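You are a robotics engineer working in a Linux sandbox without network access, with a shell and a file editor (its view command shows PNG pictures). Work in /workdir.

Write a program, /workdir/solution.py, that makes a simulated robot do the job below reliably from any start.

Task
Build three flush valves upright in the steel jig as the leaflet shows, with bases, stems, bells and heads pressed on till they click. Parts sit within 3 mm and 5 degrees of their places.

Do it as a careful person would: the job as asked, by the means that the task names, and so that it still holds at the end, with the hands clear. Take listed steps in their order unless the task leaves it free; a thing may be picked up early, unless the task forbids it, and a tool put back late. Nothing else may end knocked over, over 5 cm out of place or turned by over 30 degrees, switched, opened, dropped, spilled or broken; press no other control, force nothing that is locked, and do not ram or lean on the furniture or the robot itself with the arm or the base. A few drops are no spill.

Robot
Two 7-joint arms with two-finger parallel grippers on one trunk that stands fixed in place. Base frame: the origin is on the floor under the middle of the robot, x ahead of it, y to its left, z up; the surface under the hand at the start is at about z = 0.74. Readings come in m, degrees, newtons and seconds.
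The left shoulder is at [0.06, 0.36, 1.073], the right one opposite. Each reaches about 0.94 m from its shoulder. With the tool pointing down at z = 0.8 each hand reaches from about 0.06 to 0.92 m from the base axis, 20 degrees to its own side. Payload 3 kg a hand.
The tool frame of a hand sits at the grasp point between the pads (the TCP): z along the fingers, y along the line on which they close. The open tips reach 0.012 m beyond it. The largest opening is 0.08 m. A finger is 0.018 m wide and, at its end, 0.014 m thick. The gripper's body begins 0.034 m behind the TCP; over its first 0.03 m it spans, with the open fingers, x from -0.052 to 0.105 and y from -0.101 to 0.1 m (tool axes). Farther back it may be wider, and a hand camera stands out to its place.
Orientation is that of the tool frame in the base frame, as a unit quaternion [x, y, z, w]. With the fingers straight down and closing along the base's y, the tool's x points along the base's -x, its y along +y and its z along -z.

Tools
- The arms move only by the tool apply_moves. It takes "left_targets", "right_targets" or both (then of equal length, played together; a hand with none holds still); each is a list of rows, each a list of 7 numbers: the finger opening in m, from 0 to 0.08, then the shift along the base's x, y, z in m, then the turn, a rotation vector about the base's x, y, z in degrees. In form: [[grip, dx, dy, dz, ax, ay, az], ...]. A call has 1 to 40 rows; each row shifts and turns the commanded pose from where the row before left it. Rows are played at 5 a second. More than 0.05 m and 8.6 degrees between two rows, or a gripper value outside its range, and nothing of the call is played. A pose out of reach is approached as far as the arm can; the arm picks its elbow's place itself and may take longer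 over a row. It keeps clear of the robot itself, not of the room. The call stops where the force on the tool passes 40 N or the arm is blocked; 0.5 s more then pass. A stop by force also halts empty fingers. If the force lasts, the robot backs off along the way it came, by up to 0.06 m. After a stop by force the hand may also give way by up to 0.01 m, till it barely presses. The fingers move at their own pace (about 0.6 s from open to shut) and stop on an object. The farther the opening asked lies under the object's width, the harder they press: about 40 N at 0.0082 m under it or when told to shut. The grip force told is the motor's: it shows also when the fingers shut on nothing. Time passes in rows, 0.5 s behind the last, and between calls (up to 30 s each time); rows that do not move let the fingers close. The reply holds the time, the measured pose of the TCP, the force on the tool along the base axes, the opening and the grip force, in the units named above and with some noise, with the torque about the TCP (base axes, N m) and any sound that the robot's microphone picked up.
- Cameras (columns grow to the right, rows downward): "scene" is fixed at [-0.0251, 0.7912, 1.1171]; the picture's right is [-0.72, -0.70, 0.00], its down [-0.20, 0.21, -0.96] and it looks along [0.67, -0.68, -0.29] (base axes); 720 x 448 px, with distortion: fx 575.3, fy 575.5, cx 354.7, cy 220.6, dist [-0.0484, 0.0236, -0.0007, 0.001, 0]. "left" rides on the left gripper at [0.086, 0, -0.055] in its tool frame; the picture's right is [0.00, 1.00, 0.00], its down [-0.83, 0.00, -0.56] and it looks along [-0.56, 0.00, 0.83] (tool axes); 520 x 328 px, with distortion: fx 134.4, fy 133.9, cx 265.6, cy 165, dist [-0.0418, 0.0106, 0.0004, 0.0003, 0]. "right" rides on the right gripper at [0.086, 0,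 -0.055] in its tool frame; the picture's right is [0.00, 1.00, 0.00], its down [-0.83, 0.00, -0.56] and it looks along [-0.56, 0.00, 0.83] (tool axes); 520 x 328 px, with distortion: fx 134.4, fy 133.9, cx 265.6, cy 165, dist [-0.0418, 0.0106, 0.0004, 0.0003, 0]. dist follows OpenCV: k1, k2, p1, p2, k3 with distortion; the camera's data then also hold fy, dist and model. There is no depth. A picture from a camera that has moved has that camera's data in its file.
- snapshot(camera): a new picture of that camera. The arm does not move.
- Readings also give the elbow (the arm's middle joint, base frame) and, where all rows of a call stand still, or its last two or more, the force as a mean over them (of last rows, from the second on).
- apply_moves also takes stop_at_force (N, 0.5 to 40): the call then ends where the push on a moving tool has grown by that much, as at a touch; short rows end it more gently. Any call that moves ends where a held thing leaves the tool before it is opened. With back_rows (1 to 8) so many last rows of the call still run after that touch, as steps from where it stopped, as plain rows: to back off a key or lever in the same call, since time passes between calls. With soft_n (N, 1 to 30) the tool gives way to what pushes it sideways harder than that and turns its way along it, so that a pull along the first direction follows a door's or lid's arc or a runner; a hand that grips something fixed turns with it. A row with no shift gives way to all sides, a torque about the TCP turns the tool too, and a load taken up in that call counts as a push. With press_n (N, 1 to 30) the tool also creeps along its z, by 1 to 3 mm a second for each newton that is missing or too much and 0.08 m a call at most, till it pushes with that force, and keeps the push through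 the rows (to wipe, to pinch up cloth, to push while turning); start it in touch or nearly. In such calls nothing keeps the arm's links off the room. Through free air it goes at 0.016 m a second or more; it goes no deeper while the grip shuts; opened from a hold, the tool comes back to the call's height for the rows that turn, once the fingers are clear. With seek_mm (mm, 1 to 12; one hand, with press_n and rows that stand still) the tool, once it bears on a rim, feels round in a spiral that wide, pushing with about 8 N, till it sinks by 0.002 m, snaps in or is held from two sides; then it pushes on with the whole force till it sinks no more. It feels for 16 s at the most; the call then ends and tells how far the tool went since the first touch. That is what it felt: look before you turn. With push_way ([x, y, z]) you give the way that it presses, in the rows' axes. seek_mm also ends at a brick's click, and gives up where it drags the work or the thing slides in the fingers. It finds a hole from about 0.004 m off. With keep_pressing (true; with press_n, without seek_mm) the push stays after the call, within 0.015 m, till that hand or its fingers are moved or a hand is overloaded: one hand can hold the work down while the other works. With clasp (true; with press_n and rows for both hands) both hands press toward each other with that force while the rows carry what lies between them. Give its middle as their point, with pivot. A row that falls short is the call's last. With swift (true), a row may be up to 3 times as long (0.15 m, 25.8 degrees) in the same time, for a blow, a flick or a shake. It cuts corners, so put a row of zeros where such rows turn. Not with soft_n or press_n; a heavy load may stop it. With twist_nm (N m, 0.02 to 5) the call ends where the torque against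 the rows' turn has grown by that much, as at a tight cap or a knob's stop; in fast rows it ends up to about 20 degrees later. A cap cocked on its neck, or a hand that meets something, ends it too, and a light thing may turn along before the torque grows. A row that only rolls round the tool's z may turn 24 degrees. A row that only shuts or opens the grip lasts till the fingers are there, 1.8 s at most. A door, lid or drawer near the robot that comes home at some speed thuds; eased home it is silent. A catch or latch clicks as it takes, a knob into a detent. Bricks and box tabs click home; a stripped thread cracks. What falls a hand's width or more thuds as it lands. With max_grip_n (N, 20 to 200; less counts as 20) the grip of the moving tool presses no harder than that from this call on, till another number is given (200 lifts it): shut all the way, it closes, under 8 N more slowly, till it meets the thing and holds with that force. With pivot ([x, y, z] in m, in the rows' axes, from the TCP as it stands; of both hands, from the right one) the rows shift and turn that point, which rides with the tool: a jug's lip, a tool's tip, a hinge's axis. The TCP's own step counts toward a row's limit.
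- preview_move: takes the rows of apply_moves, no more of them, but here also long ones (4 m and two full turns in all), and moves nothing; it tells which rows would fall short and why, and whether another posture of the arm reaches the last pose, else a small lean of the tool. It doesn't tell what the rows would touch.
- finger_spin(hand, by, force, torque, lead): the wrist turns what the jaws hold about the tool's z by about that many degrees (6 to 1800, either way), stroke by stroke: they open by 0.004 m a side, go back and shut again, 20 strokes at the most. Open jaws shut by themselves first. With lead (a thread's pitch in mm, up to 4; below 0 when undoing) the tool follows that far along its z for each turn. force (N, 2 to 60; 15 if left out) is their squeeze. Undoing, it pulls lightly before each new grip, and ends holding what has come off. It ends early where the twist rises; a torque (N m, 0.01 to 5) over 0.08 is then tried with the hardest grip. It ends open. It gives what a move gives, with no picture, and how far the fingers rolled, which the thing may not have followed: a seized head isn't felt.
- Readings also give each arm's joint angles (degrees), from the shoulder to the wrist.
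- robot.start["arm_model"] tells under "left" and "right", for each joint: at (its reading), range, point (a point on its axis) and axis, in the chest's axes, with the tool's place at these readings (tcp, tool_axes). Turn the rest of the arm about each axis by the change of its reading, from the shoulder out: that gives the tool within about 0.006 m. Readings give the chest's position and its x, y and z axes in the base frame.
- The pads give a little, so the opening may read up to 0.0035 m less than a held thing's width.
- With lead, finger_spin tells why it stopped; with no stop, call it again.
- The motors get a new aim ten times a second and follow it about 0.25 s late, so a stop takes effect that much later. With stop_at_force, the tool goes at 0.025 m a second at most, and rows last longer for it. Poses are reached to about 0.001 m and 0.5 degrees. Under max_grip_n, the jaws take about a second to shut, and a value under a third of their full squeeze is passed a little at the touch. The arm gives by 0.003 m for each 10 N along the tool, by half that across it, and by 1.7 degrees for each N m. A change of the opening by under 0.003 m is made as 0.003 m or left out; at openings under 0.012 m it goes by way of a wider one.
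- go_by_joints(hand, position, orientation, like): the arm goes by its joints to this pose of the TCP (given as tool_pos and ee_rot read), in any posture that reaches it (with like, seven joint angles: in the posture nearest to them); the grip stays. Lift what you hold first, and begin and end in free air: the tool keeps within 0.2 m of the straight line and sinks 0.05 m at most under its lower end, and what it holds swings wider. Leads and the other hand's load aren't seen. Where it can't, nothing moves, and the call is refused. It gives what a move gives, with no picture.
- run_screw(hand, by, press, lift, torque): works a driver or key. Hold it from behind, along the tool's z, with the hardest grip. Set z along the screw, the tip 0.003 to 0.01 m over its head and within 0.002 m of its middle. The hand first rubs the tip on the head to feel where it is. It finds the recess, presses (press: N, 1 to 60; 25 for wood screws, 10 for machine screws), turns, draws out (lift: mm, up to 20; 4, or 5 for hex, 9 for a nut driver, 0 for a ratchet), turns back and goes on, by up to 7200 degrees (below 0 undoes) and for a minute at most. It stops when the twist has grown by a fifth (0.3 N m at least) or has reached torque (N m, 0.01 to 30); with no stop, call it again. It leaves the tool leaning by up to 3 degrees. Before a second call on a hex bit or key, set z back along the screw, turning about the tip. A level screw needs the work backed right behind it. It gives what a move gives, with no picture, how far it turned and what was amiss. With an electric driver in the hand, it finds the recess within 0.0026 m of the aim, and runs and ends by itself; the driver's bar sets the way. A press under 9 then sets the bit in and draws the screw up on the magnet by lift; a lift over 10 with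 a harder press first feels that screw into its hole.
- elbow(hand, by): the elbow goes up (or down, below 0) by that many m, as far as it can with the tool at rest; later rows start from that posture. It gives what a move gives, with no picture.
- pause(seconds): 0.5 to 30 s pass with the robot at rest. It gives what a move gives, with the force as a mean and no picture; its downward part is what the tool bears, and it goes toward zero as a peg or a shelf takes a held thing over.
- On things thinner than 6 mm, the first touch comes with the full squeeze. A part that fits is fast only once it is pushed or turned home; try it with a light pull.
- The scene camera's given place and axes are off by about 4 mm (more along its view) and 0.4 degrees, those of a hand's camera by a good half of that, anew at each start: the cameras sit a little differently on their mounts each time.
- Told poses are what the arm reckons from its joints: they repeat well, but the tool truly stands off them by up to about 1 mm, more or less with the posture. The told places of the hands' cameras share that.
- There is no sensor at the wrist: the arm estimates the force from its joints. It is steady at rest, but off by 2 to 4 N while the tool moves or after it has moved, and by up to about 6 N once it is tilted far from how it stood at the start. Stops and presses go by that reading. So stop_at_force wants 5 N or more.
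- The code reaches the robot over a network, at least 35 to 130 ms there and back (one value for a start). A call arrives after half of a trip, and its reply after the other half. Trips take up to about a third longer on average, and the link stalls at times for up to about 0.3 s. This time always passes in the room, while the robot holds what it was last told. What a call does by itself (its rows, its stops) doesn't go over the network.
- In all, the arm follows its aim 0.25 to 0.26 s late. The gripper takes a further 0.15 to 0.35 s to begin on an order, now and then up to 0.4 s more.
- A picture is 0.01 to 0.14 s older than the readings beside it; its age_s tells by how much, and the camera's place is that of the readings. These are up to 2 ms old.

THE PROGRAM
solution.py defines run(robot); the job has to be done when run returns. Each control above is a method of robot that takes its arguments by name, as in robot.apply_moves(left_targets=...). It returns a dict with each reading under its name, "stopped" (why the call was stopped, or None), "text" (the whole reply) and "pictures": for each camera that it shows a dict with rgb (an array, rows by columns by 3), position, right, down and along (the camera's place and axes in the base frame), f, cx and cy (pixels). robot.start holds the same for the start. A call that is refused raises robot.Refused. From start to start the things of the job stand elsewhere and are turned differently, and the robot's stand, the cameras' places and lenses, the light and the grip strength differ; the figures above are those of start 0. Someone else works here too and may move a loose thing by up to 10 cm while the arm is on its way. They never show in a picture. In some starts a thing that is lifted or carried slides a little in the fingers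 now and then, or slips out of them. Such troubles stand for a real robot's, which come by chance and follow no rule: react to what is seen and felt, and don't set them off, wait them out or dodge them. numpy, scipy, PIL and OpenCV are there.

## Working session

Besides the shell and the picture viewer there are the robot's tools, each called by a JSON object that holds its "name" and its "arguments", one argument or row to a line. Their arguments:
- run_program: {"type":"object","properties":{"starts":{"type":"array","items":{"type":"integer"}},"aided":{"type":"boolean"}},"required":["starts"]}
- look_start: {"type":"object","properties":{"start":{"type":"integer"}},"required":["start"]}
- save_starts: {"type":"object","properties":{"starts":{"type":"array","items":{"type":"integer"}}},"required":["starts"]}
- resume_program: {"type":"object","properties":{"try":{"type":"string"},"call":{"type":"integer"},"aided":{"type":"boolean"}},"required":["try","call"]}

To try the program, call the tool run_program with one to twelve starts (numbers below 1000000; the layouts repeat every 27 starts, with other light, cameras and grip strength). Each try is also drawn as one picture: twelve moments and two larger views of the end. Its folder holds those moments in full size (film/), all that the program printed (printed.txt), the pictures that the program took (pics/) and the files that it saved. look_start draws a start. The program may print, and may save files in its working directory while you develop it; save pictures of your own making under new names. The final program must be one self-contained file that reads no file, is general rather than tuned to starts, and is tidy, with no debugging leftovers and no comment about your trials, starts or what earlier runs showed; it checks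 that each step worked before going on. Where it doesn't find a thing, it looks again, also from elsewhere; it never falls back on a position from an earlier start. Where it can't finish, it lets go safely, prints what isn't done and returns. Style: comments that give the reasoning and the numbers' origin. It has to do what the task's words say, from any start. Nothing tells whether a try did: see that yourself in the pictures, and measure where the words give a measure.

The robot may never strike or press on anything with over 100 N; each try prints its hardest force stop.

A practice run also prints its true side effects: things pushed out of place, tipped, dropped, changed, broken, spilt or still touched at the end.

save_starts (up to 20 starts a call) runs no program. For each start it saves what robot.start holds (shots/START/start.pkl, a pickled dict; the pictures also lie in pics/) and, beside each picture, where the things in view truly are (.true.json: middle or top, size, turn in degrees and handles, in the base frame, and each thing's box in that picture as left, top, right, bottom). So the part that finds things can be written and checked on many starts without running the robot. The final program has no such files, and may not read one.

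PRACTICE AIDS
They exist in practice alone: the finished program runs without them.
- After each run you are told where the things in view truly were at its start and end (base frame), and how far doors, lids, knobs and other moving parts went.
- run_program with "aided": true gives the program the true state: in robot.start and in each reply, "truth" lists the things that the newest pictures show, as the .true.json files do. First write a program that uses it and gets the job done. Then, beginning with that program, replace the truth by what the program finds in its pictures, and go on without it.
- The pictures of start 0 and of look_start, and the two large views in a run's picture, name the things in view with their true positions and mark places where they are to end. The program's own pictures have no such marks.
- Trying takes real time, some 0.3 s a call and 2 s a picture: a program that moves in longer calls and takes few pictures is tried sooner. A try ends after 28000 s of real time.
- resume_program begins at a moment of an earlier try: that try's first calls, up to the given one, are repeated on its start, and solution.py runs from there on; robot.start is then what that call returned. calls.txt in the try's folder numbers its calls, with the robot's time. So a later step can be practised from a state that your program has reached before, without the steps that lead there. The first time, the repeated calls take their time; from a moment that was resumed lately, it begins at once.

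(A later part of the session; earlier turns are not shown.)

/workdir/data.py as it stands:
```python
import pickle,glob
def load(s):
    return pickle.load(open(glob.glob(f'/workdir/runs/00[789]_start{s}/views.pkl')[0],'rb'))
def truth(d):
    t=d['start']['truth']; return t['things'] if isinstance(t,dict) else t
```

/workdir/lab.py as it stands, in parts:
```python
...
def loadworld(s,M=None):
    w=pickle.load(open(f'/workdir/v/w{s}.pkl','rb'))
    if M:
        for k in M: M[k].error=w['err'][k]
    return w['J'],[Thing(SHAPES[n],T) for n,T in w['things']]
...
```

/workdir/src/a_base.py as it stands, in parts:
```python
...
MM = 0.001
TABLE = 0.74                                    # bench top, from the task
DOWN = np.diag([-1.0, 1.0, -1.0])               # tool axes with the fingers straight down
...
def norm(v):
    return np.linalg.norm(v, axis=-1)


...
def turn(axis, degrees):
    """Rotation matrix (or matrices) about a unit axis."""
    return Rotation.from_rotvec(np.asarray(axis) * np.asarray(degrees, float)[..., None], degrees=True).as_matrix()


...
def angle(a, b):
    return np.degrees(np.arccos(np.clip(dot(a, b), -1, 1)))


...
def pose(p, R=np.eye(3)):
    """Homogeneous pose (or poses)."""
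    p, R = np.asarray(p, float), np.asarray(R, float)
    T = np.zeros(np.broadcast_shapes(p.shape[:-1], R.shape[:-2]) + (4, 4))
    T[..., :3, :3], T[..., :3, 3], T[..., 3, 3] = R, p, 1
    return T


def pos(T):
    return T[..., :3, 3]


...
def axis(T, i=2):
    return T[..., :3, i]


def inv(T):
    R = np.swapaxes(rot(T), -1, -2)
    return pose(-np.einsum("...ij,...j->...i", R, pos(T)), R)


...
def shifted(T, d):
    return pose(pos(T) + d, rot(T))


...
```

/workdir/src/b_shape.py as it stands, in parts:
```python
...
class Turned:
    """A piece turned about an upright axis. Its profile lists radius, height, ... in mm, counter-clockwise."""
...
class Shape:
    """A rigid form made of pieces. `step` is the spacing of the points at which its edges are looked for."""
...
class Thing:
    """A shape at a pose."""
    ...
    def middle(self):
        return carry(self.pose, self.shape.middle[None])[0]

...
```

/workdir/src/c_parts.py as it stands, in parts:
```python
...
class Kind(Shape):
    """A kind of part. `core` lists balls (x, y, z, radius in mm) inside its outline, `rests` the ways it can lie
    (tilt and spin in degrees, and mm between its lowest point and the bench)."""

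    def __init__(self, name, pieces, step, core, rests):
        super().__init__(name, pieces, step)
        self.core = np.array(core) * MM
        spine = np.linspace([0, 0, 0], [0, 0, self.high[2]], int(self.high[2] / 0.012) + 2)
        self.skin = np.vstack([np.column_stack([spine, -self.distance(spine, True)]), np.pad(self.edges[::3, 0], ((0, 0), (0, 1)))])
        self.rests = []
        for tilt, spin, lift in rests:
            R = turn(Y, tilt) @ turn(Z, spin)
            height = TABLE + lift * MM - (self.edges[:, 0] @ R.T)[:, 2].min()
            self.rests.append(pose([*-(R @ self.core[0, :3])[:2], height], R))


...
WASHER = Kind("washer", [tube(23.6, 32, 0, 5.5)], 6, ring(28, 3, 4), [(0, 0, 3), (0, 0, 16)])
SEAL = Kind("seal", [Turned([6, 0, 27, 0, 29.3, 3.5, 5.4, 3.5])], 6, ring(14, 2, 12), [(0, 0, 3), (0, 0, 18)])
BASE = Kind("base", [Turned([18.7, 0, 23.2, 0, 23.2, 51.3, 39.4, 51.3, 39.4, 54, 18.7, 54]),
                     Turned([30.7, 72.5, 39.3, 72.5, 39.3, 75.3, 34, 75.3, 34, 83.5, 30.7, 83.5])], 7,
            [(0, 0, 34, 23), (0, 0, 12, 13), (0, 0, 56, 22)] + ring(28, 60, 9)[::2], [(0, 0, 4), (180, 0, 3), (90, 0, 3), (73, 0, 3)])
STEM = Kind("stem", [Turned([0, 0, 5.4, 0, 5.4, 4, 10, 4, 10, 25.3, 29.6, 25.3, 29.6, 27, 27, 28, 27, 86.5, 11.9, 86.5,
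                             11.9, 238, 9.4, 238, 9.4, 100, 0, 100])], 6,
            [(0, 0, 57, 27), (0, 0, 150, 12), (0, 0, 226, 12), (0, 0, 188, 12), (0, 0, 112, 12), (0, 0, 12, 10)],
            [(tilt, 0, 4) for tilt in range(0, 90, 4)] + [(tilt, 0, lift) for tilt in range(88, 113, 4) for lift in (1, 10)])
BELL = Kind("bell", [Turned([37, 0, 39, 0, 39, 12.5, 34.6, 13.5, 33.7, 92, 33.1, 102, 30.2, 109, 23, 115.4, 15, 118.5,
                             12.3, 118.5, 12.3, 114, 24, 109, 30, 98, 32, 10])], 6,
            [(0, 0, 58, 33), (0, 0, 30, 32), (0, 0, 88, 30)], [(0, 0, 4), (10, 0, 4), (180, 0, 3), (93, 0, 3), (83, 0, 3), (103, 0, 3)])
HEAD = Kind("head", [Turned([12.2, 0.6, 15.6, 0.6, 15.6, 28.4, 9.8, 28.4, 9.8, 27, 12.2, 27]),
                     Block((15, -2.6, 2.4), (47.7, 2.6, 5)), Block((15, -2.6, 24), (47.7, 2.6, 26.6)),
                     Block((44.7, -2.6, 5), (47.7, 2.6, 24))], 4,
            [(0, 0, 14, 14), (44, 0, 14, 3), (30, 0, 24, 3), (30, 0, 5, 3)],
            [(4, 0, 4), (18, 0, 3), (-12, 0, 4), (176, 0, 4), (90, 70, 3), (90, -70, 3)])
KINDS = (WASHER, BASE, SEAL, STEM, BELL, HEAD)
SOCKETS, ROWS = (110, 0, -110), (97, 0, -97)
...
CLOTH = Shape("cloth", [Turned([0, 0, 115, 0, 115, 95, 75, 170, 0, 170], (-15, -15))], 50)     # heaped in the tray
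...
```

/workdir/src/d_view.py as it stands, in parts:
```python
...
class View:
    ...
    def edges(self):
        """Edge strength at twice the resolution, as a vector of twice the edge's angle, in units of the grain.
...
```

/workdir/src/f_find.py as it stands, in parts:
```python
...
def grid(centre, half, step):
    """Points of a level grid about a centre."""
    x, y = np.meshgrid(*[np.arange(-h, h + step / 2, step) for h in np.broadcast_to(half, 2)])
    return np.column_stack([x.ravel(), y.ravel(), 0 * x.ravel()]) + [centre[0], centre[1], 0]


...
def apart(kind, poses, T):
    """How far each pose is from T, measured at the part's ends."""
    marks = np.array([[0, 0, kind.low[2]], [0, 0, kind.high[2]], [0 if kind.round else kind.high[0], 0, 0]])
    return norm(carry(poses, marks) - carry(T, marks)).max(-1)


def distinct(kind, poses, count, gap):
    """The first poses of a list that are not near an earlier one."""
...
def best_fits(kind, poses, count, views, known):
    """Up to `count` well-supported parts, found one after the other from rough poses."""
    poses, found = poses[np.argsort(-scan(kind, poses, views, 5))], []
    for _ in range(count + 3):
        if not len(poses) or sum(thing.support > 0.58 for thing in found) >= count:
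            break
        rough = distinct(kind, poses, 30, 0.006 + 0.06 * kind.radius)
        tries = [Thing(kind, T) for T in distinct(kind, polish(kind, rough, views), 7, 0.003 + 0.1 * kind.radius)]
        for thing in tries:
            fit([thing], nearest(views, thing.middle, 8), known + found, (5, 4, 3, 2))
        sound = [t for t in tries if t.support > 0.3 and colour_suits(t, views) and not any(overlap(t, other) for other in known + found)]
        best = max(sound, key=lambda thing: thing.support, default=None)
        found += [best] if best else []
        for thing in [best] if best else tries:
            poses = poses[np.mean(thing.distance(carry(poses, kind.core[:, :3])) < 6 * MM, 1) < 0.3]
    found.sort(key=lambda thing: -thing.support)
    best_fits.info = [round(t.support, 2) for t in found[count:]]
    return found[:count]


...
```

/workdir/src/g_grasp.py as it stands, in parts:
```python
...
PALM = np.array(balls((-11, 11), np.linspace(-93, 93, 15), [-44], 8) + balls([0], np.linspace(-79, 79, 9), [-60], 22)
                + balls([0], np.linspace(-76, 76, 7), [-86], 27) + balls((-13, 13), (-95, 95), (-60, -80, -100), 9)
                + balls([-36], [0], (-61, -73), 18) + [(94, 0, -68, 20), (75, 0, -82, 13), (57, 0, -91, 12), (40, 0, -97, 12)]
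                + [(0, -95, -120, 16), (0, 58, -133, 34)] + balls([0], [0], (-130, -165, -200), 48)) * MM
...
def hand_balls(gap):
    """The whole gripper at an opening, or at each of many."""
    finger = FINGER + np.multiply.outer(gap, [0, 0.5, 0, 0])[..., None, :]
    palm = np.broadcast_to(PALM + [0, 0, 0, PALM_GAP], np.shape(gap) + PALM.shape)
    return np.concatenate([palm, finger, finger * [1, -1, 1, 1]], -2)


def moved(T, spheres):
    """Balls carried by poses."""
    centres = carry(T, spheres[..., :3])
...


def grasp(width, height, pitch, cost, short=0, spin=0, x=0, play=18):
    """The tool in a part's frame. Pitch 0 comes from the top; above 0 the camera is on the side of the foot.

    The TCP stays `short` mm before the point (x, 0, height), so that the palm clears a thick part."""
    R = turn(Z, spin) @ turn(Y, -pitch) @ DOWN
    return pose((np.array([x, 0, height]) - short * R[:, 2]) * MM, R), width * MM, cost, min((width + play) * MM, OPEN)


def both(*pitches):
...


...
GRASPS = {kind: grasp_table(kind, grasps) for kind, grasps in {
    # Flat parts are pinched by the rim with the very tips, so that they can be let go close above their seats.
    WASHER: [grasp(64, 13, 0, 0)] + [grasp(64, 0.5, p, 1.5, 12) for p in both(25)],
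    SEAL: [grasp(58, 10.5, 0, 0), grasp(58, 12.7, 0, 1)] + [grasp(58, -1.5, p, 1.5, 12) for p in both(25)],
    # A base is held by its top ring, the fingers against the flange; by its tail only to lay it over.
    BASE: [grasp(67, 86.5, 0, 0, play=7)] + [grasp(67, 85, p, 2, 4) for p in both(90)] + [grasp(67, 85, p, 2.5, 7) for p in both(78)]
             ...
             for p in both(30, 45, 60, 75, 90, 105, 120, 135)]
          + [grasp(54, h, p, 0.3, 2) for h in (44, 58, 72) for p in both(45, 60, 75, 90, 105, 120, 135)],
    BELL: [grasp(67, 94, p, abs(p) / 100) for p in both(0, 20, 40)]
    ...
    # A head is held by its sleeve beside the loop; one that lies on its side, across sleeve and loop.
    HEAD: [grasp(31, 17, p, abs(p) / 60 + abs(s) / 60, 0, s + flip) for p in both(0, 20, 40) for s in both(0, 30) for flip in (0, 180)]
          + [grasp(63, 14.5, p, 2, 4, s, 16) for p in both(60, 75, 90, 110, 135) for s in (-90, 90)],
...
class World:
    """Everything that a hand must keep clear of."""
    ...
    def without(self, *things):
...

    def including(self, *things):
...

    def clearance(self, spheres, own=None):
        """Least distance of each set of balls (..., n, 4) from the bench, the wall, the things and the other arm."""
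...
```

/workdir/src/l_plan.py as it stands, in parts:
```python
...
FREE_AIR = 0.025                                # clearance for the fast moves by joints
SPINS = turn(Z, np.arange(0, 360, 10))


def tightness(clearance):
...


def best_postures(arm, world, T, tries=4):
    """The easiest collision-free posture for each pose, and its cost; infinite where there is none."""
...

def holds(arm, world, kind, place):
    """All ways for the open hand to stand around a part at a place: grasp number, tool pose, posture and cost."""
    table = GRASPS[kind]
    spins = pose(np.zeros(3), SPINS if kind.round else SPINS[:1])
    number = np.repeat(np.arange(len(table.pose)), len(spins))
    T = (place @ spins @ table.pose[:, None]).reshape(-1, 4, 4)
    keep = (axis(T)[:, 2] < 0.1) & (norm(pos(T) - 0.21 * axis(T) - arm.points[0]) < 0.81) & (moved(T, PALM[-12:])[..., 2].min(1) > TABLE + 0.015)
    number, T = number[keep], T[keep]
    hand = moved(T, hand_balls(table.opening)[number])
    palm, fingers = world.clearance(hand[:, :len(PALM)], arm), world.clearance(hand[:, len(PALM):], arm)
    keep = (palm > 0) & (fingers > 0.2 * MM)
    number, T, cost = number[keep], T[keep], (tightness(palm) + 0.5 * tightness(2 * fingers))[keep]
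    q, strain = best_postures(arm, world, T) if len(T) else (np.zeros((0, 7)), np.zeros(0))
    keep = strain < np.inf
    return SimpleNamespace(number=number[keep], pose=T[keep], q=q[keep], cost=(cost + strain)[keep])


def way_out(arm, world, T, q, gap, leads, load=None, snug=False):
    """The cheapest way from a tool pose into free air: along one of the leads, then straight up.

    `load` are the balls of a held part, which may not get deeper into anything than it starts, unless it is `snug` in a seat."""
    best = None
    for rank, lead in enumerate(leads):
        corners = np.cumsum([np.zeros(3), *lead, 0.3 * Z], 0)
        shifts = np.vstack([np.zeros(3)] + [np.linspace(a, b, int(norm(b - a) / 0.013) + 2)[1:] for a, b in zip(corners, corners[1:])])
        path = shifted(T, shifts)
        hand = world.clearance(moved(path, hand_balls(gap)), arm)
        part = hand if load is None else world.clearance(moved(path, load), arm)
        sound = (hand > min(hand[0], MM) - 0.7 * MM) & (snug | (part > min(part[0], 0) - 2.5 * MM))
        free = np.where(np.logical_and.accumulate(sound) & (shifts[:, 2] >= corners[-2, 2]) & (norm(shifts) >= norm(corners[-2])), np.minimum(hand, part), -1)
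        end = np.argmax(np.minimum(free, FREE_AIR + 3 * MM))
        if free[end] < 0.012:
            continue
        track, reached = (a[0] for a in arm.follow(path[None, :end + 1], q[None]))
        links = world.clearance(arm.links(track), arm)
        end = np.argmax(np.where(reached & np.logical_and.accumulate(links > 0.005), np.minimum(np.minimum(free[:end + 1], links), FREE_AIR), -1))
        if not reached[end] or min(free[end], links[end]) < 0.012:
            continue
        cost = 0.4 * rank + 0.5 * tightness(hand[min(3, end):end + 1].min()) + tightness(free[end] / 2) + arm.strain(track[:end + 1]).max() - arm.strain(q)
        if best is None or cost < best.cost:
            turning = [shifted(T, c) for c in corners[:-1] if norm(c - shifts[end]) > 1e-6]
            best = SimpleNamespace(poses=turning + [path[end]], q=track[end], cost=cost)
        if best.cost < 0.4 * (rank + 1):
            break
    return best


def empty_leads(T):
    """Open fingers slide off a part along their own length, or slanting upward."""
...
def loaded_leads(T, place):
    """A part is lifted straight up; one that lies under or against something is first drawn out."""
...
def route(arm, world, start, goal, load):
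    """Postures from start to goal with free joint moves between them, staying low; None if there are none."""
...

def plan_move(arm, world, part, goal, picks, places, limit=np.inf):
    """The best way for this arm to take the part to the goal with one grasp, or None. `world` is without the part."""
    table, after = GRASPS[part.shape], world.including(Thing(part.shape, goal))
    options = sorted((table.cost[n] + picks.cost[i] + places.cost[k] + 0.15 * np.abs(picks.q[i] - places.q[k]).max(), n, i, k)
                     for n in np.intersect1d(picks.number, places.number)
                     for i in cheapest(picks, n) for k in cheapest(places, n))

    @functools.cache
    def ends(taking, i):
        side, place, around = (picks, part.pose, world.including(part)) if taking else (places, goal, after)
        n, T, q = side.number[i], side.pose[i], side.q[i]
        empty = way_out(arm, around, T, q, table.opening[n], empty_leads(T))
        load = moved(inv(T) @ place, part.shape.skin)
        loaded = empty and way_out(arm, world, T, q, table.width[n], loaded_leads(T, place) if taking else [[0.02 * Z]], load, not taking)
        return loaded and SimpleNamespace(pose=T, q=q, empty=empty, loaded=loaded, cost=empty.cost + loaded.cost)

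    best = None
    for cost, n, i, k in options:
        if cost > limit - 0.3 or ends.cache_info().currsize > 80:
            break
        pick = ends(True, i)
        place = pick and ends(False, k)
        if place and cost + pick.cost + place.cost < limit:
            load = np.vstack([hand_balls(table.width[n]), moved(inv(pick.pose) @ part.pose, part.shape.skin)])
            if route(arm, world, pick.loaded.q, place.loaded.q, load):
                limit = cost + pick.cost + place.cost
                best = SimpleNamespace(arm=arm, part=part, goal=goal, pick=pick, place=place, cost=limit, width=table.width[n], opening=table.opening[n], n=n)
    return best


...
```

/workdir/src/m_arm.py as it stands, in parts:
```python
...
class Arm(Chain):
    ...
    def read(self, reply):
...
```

View /workdir/v/a.png

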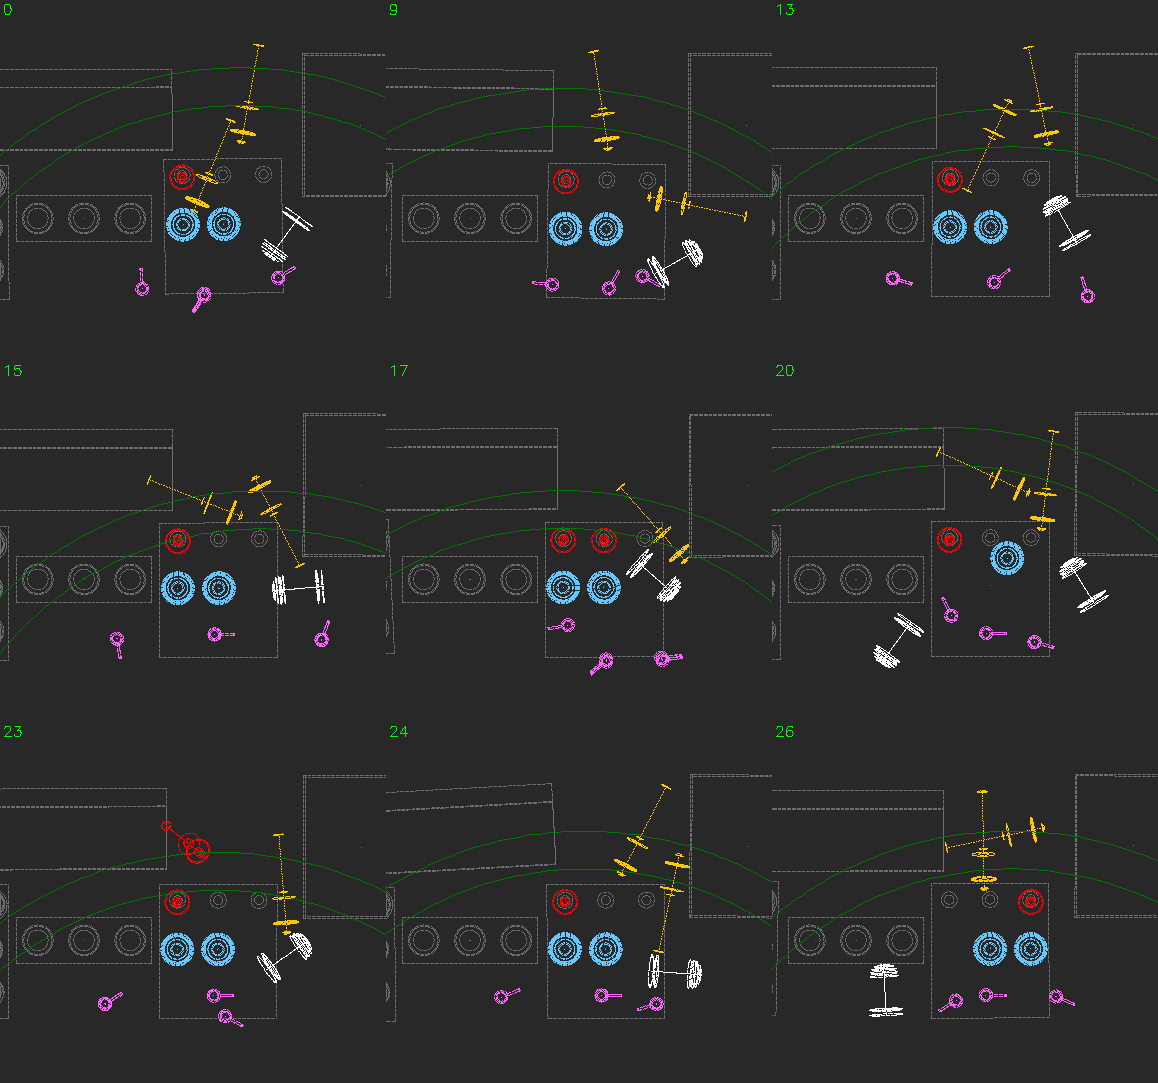

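```bash
cd /workdir; python - <<'E'
s=open('src/g_grasp.py').read()
s=s.replace("short=0, spin=0, x=0, play=18):","short=0, spin=0, x=0, play=18, roll=0):")
s=s.replace("R = turn(Z, spin) @ turn(Y, -pitch) @ DOWN","R = turn(Z, spin) @ turn(Y, -pitch) @ DOWN @ turn(Z, roll)")
s=s.replace("""          + [grasp(54, h, p, 0.3, 2) for h in (44, 58, 72) for p in both(45, 60, 75, 90, 105, 120, 135)],""",
"""          + [grasp(54, h, p, 0.3 + (short - 2) / 8, short) for h in (44, 58, 72) for short in (2, 8) for p in both(45, 60, 75, 90, 105, 120, 135)]
          + [grasp(61, 56, 90, 2, 27, play=14, roll=roll) for roll in (-90, 90)],       # by the float's end faces, to fetch it from afar""")
s=s.replace("""HEAD: [grasp(31, 17, p, abs(p) / 60 + abs(s) / 60, 0, s + flip) for p in both(0, 20, 40) for s in both(0, 30) for flip in (0, 180)]""",
"""HEAD: [grasp(31, 17, p, abs(p) / 60 + abs(s) / 60, 0, s + flip) for p in both(0, 20, 40, 140) for s in both(0, 30) for flip in (0, 180)]""")
open('src/g_grasp.py','w').write(s)

s=open('src/c_parts.py').read()
s=s.replace('''    (tilt and spin in degrees, and mm between its lowest point and the bench)."""

    def __init__(self, name, pieces, step, core, rests):''','''    (tilt and spin in degrees, and mm between its lowest point and the bench), `lays` the tilts at which it may be put down."""

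    def __init__(self, name, pieces, step, core, rests, lays=(0,)):''')
s=s.replace('''        self.rests = []
        for tilt, spin, lift in rests:
            R = turn(Y, tilt) @ turn(Z, spin)
            height = TABLE + lift * MM - (self.edges[:, 0] @ R.T)[:, 2].min()
            self.rests.append(pose([*-(R @ self.core[0, :3])[:2], height], R))
''','''        self.rests, self.lays = [self.lying(*rest) for rest in rests], [self.lying(tilt, 0, 0) for tilt in lays]

    def lying(self, tilt, spin, lift):
        R = turn(Y, tilt) @ turn(Z, spin)
        height = TABLE + lift * MM - (self.edges[:, 0] @ R.T)[:, 2].min()
        return pose([*-(R @ self.core[0, :3])[:2], height], R)
''')
s=s.replace("[(0, 0, 4), (180, 0, 3), (90, 0, 3), (73, 0, 3)])","[(0, 0, 4), (180, 0, 3), (90, 0, 3), (73, 0, 3)], (0, 73))")
s=s.replace("for lift in (1, 10)])","for lift in (1, 10)], [95.7])")
s=s.replace("(83, 0, 3), (103, 0, 3)])","(83, 0, 3), (103, 0, 3)], (0, 93.8))")
s=s.replace("(90, 70, 3), (90, -70, 3)])","(90, 70, 3), (90, -70, 3)], (0, -90))")
open('src/c_parts.py','w').write(s)

s=open('src/f_find.py').read()
s=s.replace('''    marks = np.array([[0, 0, kind.low[2]], [0, 0, kind.high[2]], [0 if kind.round else kind.high[0], 0, 0]])
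''','''    half = max(kind.high[1], kind.high[2] / 2)
    marks = np.array([[0, 0, -half], [0, 0, half], [0 if kind.round else kind.high[0], 0, 0]]) + kind.middle[2] * Z
''')
s=s.replace("    best_fits.info = [round(t.support, 2) for t in found[count:]]\n","")
open('src/f_find.py','w').write(s)

s=open('src/l_plan.py').read()
a=s.index("def holds("); b=s.index("def way_out(")
s=s[:a]+'''def holds(arm, world, kind, place, table=None):
    """All ways for the open hand to stand around a part at a place, the cheapest first. `world` is without the part."""
    table = table or GRASPS[kind]
    spins = pose(np.zeros(3), SPINS if kind.round else SPINS[:1])
    number = np.repeat(np.arange(len(table.pose)), len(spins))
    T = (place @ spins @ table.pose[:, None]).reshape(-1, 4, 4)
    keep = (axis(T)[:, 2] < 0.1) & (norm(pos(T) - 0.21 * axis(T) - arm.points[0]) < 0.81) & (moved(T, PALM[-12:])[..., 2].min(1) > TABLE + 0.015)
    number, T = number[keep], T[keep]
    hand = moved(T, hand_balls(table.opening)[number])
    palm, fingers = world.clearance(hand[:, :len(PALM)], arm), world.clearance(hand[:, len(PALM):], arm)
    keep = (palm > 0) & (fingers > 0.2 * MM)
    if not keep.any():
        return []
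    number, T = number[keep], T[keep]
    q, cost = best_postures(arm, world, T)
    cost += (tightness(palm) + 0.5 * tightness(2 * fingers))[keep] + table.cost[number] / 2
    return [Hold(arm, world, Thing(kind, place), table, number[i], T[i], q[i], cost[i]) for i in np.argsort(cost) if cost[i] < np.inf]


class Hold:
    """The hand around a part, with its ways from there into free air."""

    def __init__(self, arm, world, part, table, number, T, q, cost):
        self.arm, self.world, self.part, self.number, self.pose, self.q, self.cost = arm, world, part, number, T, q, cost
        self.width, self.opening, self.grip = table.width[number], table.opening[number], inv(T) @ part.pose

    @functools.cached_property
    def empty(self):
        return way_out(self.arm, self.world.including(self.part), self.pose, self.q, self.opening, empty_leads(self.pose))

    @functools.cache
    def loaded(self, taking):
        leads = loaded_leads(self.pose, self.part.pose) if taking else [[0.02 * Z]]
        return way_out(self.arm, self.world, self.pose, self.q, self.width, leads, moved(self.grip, self.part.shape.skin), not taking)

    def total(self, taking):
        """The cost with both ways; infinite where one is barred."""
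        return self.cost + self.empty.cost + self.loaded(taking).cost if self.empty and self.loaded(taking) else np.inf


'''+s[b:]
a=s.index("def plan_move(")
s=s[:a]+'''def plan_move(picks, places, limit=np.inf):
    """The best pair of holds that takes a part from one place to another with a single grasp, or None."""
    def by_grasp(side):
        groups = {}
        for hold in side:
            groups.setdefault(hold.number, []).append(hold)
        return groups

    places = by_grasp(places)
    options = [(pick.cost + place.cost, 0.15 * np.abs(pick.q - place.q).max(), pick, place)
               for number, group in by_grasp(picks).items() for pick in group[:4] for place in places.get(number, [])[:4]]
    best, tried = None, set()
    for least, swing, pick, place in sorted(options, key=lambda option: sum(option[:2])):
        if least + swing > limit - 0.3 or len(tried) > 80:
            break
        tried |= {pick, place} if pick.total(True) < np.inf else {pick}
        if pick.total(True) < limit and (cost := pick.total(True) + place.total(False) + swing) < limit:
            load = np.vstack([hand_balls(pick.width), moved(pick.grip, pick.part.shape.skin)])
            if route(pick.arm, pick.world, pick.loaded(True).q, place.loaded(False).q, load):
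                best, limit = SimpleNamespace(pick=pick, place=place, cost=cost), cost
    return best


def free_places(kind, world, spots, arm):
    """Ways to put a part down on the bare bench at these spots, the roomiest and handiest first."""
    turns = turn(Z, np.arange(0, 360, 30))
    poses = (pose(spots[:, None, None], turns[:, None]) @ np.array(kind.lays)).reshape(-1, 4, 4)
    things = world.without()
    things.floor = -np.inf
    body = moved(poses, kind.core)
    keep = (things.clearance(body) > 0.015) & (body[..., 0].min(1) > spots[:, 0].min() - 0.02)
    poses, body = poses[keep], body[keep]
    elbow_room = things.clearance(body * [1, 1, 0, 0] + [0, 0, TABLE + 0.1, 0.06])
    handy = np.abs(norm((body[..., :3].mean(1) - arm.points[0])[:, :2]) - 0.53)
    order = np.argsort(handy - 4 * elbow_room + 0.05 * (1 - axis(poses)[:, 2]))
    return distinct(kind, poses[order], 24, 0.03 + 0.7 * kind.radius)


class Planner:
    """Chooses the next move among the things of a world. The idle arm is taken to be parked."""

    def __init__(self, world, loose, spots):
        self.arms, self.world, self.loose, self.spots = world.arms, world.without(), loose, spots
        self.world.arms = []

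    def direct(self, parts, goal, world=None):
        """The best move of one of these parts straight to the goal."""
        world, best = world or self.world, None
        for arm in self.arms:
            places = holds(arm, world.without(*parts), parts[0].shape, goal) if parts else []
            for part in parts if places else ():
                move = plan_move(holds(arm, world.without(part), part.shape, part.pose), places, best.cost if best else np.inf)
                if move:
                    best, best.part = move, part
        return best

    @staticmethod
    def picks(arm, world, part):
        """Some holds by which the part can be lifted."""
        found = holds(arm, world.without(part), part.shape, part.pose)
        return list(itertools.islice((hold for hold in found[:80] if hold.total(True) < np.inf), 25))

    def aside(self, part, goal=None, avoid=()):
        """A move of the part to a free place on the bench: one from which it can go to the goal, if that is given."""
        around, moves = self.world.without(part), []
        for arm in self.arms:
            picks, count = self.picks(arm, self.world, part), len(moves)
            for place in free_places(part.shape, self.world.including(*avoid), self.spots, arm) if picks else ():
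                move = plan_move(picks, holds(arm, around, part.shape, place))
                onward = move and (goal is None or self.direct([Thing(part.shape, place)], goal, around))
                if onward:
                    move.part, move.cost = part, move.cost + (0 if goal is None else onward.cost)
                    moves.append(move)
                    if len(moves) == count + 3:
                        break
        return min(moves, key=lambda move: move.cost, default=None)

    def unblock(self, part):
        """A move that takes a neighbour out of the way of the hand that is to pick up the part."""
        def free(gone):
            return any(self.picks(arm, self.world.without(*gone), part) for arm in self.arms)

        gone = sorted((other for other in self.loose if other is not part and norm(other.middle - part.middle) < 0.3),
                      key=lambda other: -norm(other.middle - part.middle))
        if not free(gone):
            return None
        for other in list(gone):
            if free(rest := [thing for thing in gone if thing is not other]):
                gone = rest
        around_part = Thing(ELBOW_ROOM, pose(part.middle * [1, 1, 0] + TABLE * Z))
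        return next(filter(None, (self.aside(other, avoid=[around_part]) for other in gone[::-1])), None)

    def towards(self, parts, goal):
        """The next move that gets one of the parts nearer to the goal, and whether it arrives."""
        if move := self.direct(parts, goal):
            return move, True
        steps = itertools.chain((self.aside(part, goal) for part in parts), map(self.unblock, parts), map(self.aside, parts))
        return next(filter(None, steps), None), False
'''
s=s.replace("SPINS = turn(Z, np.arange(0, 360, 10))","SPINS = turn(Z, np.arange(0, 360, 10))\nELBOW_ROOM = Shape(\"elbow room\", [Turned([0, 0, 170, 0, 170, 200, 0, 200])], 50)")
open('src/l_plan.py','w').write(s)
E
cat > t12.py <<'E'
from lab import *
st=pickle.load(open('shots/0/start.pkl','rb'))
class A(Chain):
    def bounds(s): return np.array([0,5.,0]),.1
arms={}
for h in ('left','right'):
    t=time.time(); arms[h]=A(st['arm_model'][h],np.array(st['chest position'])); arms[h].side=h; arms[h].home=np.radians([0,-20,0,120,0,50,0])
SEAT={WASHER:58,BASE:15.5,SEAL:70,STEM:69,BELL:91,HEAD:279.5}; LIFT={WASHER:7,SEAL:35}
def desc(p):
    T=GRASPS[p.part.shape].pose[p.pick.number]; return '%s%.1f(h%d,%d%s)'%(p.pick.arm.side[0],p.cost,T[2,3]*1e3,-np.sign(T[2,0]+1e-9)*angle(-Z,axis(T)),'E'*int(abs(T[2,1])>.5))
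def mkworld(s):
    J,K=loadworld(s); w=World(); w.things+=K+[Thing(CLOTH,K[4].pose)]; w.wall=J[0]+.46; w.arms=list(arms.values())
    spots=grid(J,(.45,.8),.04); x,y,_=(spots-J).T; return J,K,w,spots[(x>-.17)&(x<.4)&(abs(y)<.72)]
if __name__=='__main__':
  kinds=[k for k in KINDS if k.name in sys.argv] or KINDS
  for s in [int(a) for a in sys.argv[1:] if a.isdigit()]:
    J,K,w,spots=mkworld(s); print('==',s,end=' ')
    loose=[k for k in K if isinstance(k.shape,Kind)]
    for kind in KINDS:
        t0=time.time()
        if kind in kinds: print('|',kind.name,end=' ')
        for y in (SOCKETS[::-1] if kind in (WASHER,BASE,SEAL) else SOCKETS):
            seat=K[0].pose@pose(np.array([0,y,SEAT[kind]])*MM,turn(Z,-90)); goal=shifted(seat,LIFT.get(kind,0)*MM*Z); parts=[k for k in loose if k.shape is kind]; part=parts[0]
            for _ in range(6*(kind in kinds)):
                m,arr=Planner(w,loose,spots).towards(parts,goal)
                if not m: print('NONE',end=' '); break
                if arr: print(desc(m),end=' '); part=m.part; break
                print('[%s %s ->%s]'%(m.part.shape.name,desc(m),np.round((m.place.part.middle-J)[:2],2)),end=' '); m.part.pose=m.place.part.pose
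            loose.remove(part); part.pose=seat
        if kind in kinds: print('%ds'%(time.time()-t0),end=' ',flush=True)
    print()
E
export OMP_NUM_THREADS=1 OPENBLAS_NUM_THREADS=1; (python t12.py stem 0 9 13 15 17 > v/o1.txt 2>&1 &  python t12.py stem 20 23 24 26 > v/o2.txt 2>&1; wait); cat v/o1.txt v/o2.txt
```

```text
== 0 | stem r0.8(h214,0) r3.0(h102,-89) r6.1(h72,-89) 14s 
== 9 | stem r0.7(h214,0) r2.8(h60,-75) [stem r2.2(h43,105) ->[-0.13 -0.74]] r1.2(h73,59) 9s 
== 13 | stem r1.1(h138,59) r1.4(h138,-89) [stem r3.1(h43,119) ->[-0.13 -0.74]] r1.1(h73,59) 6s 
== 15 | stem r1.4(h120,59) r3.0(h74,-75) [stem r5.4(h56,-89E) ->[-0.13 -0.74]] r1.3(h120,59) 6s 
== 17 | stem r1.1(h214,0) r0.9(h214,0) [stem r4.1(h56,-89E) ->[-0.13 -0.66]] r1.4(h120,-89) 8s 
== 20 | stem r0.7(h214,0) [stem r2.2(h43,-105) ->[-0.13 -0.74]] r1.2(h73,59) [stem r1.7(h44,89) ->[-0.13 -0.62]] r0.9(h72,-75) 50s 
== 23 | stem r1.1(h120,59) [stem r3.7(h118,105) ->[-0.13 -0.66]] r1.3(h72,-75) [bell r0.3(h94,0) ->[-0.13  0.04]] [bell r0.3(h94,0) ->[-0.13 -0.68]] r3.9(h103,75) 12s 
== 24 | stem r1.1(h214,0) r1.9(h174,89) [stem r2.4(h43,105) ->[-0.06 -0.63]] r0.9(h73,59) 6s 
== 26 | stem r1.1(h138,59) r2.9(h58,-89) [stem r4.5(h56,-89E) ->[-0.09 -0.62]] r0.9(h72,75) 7s 
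```

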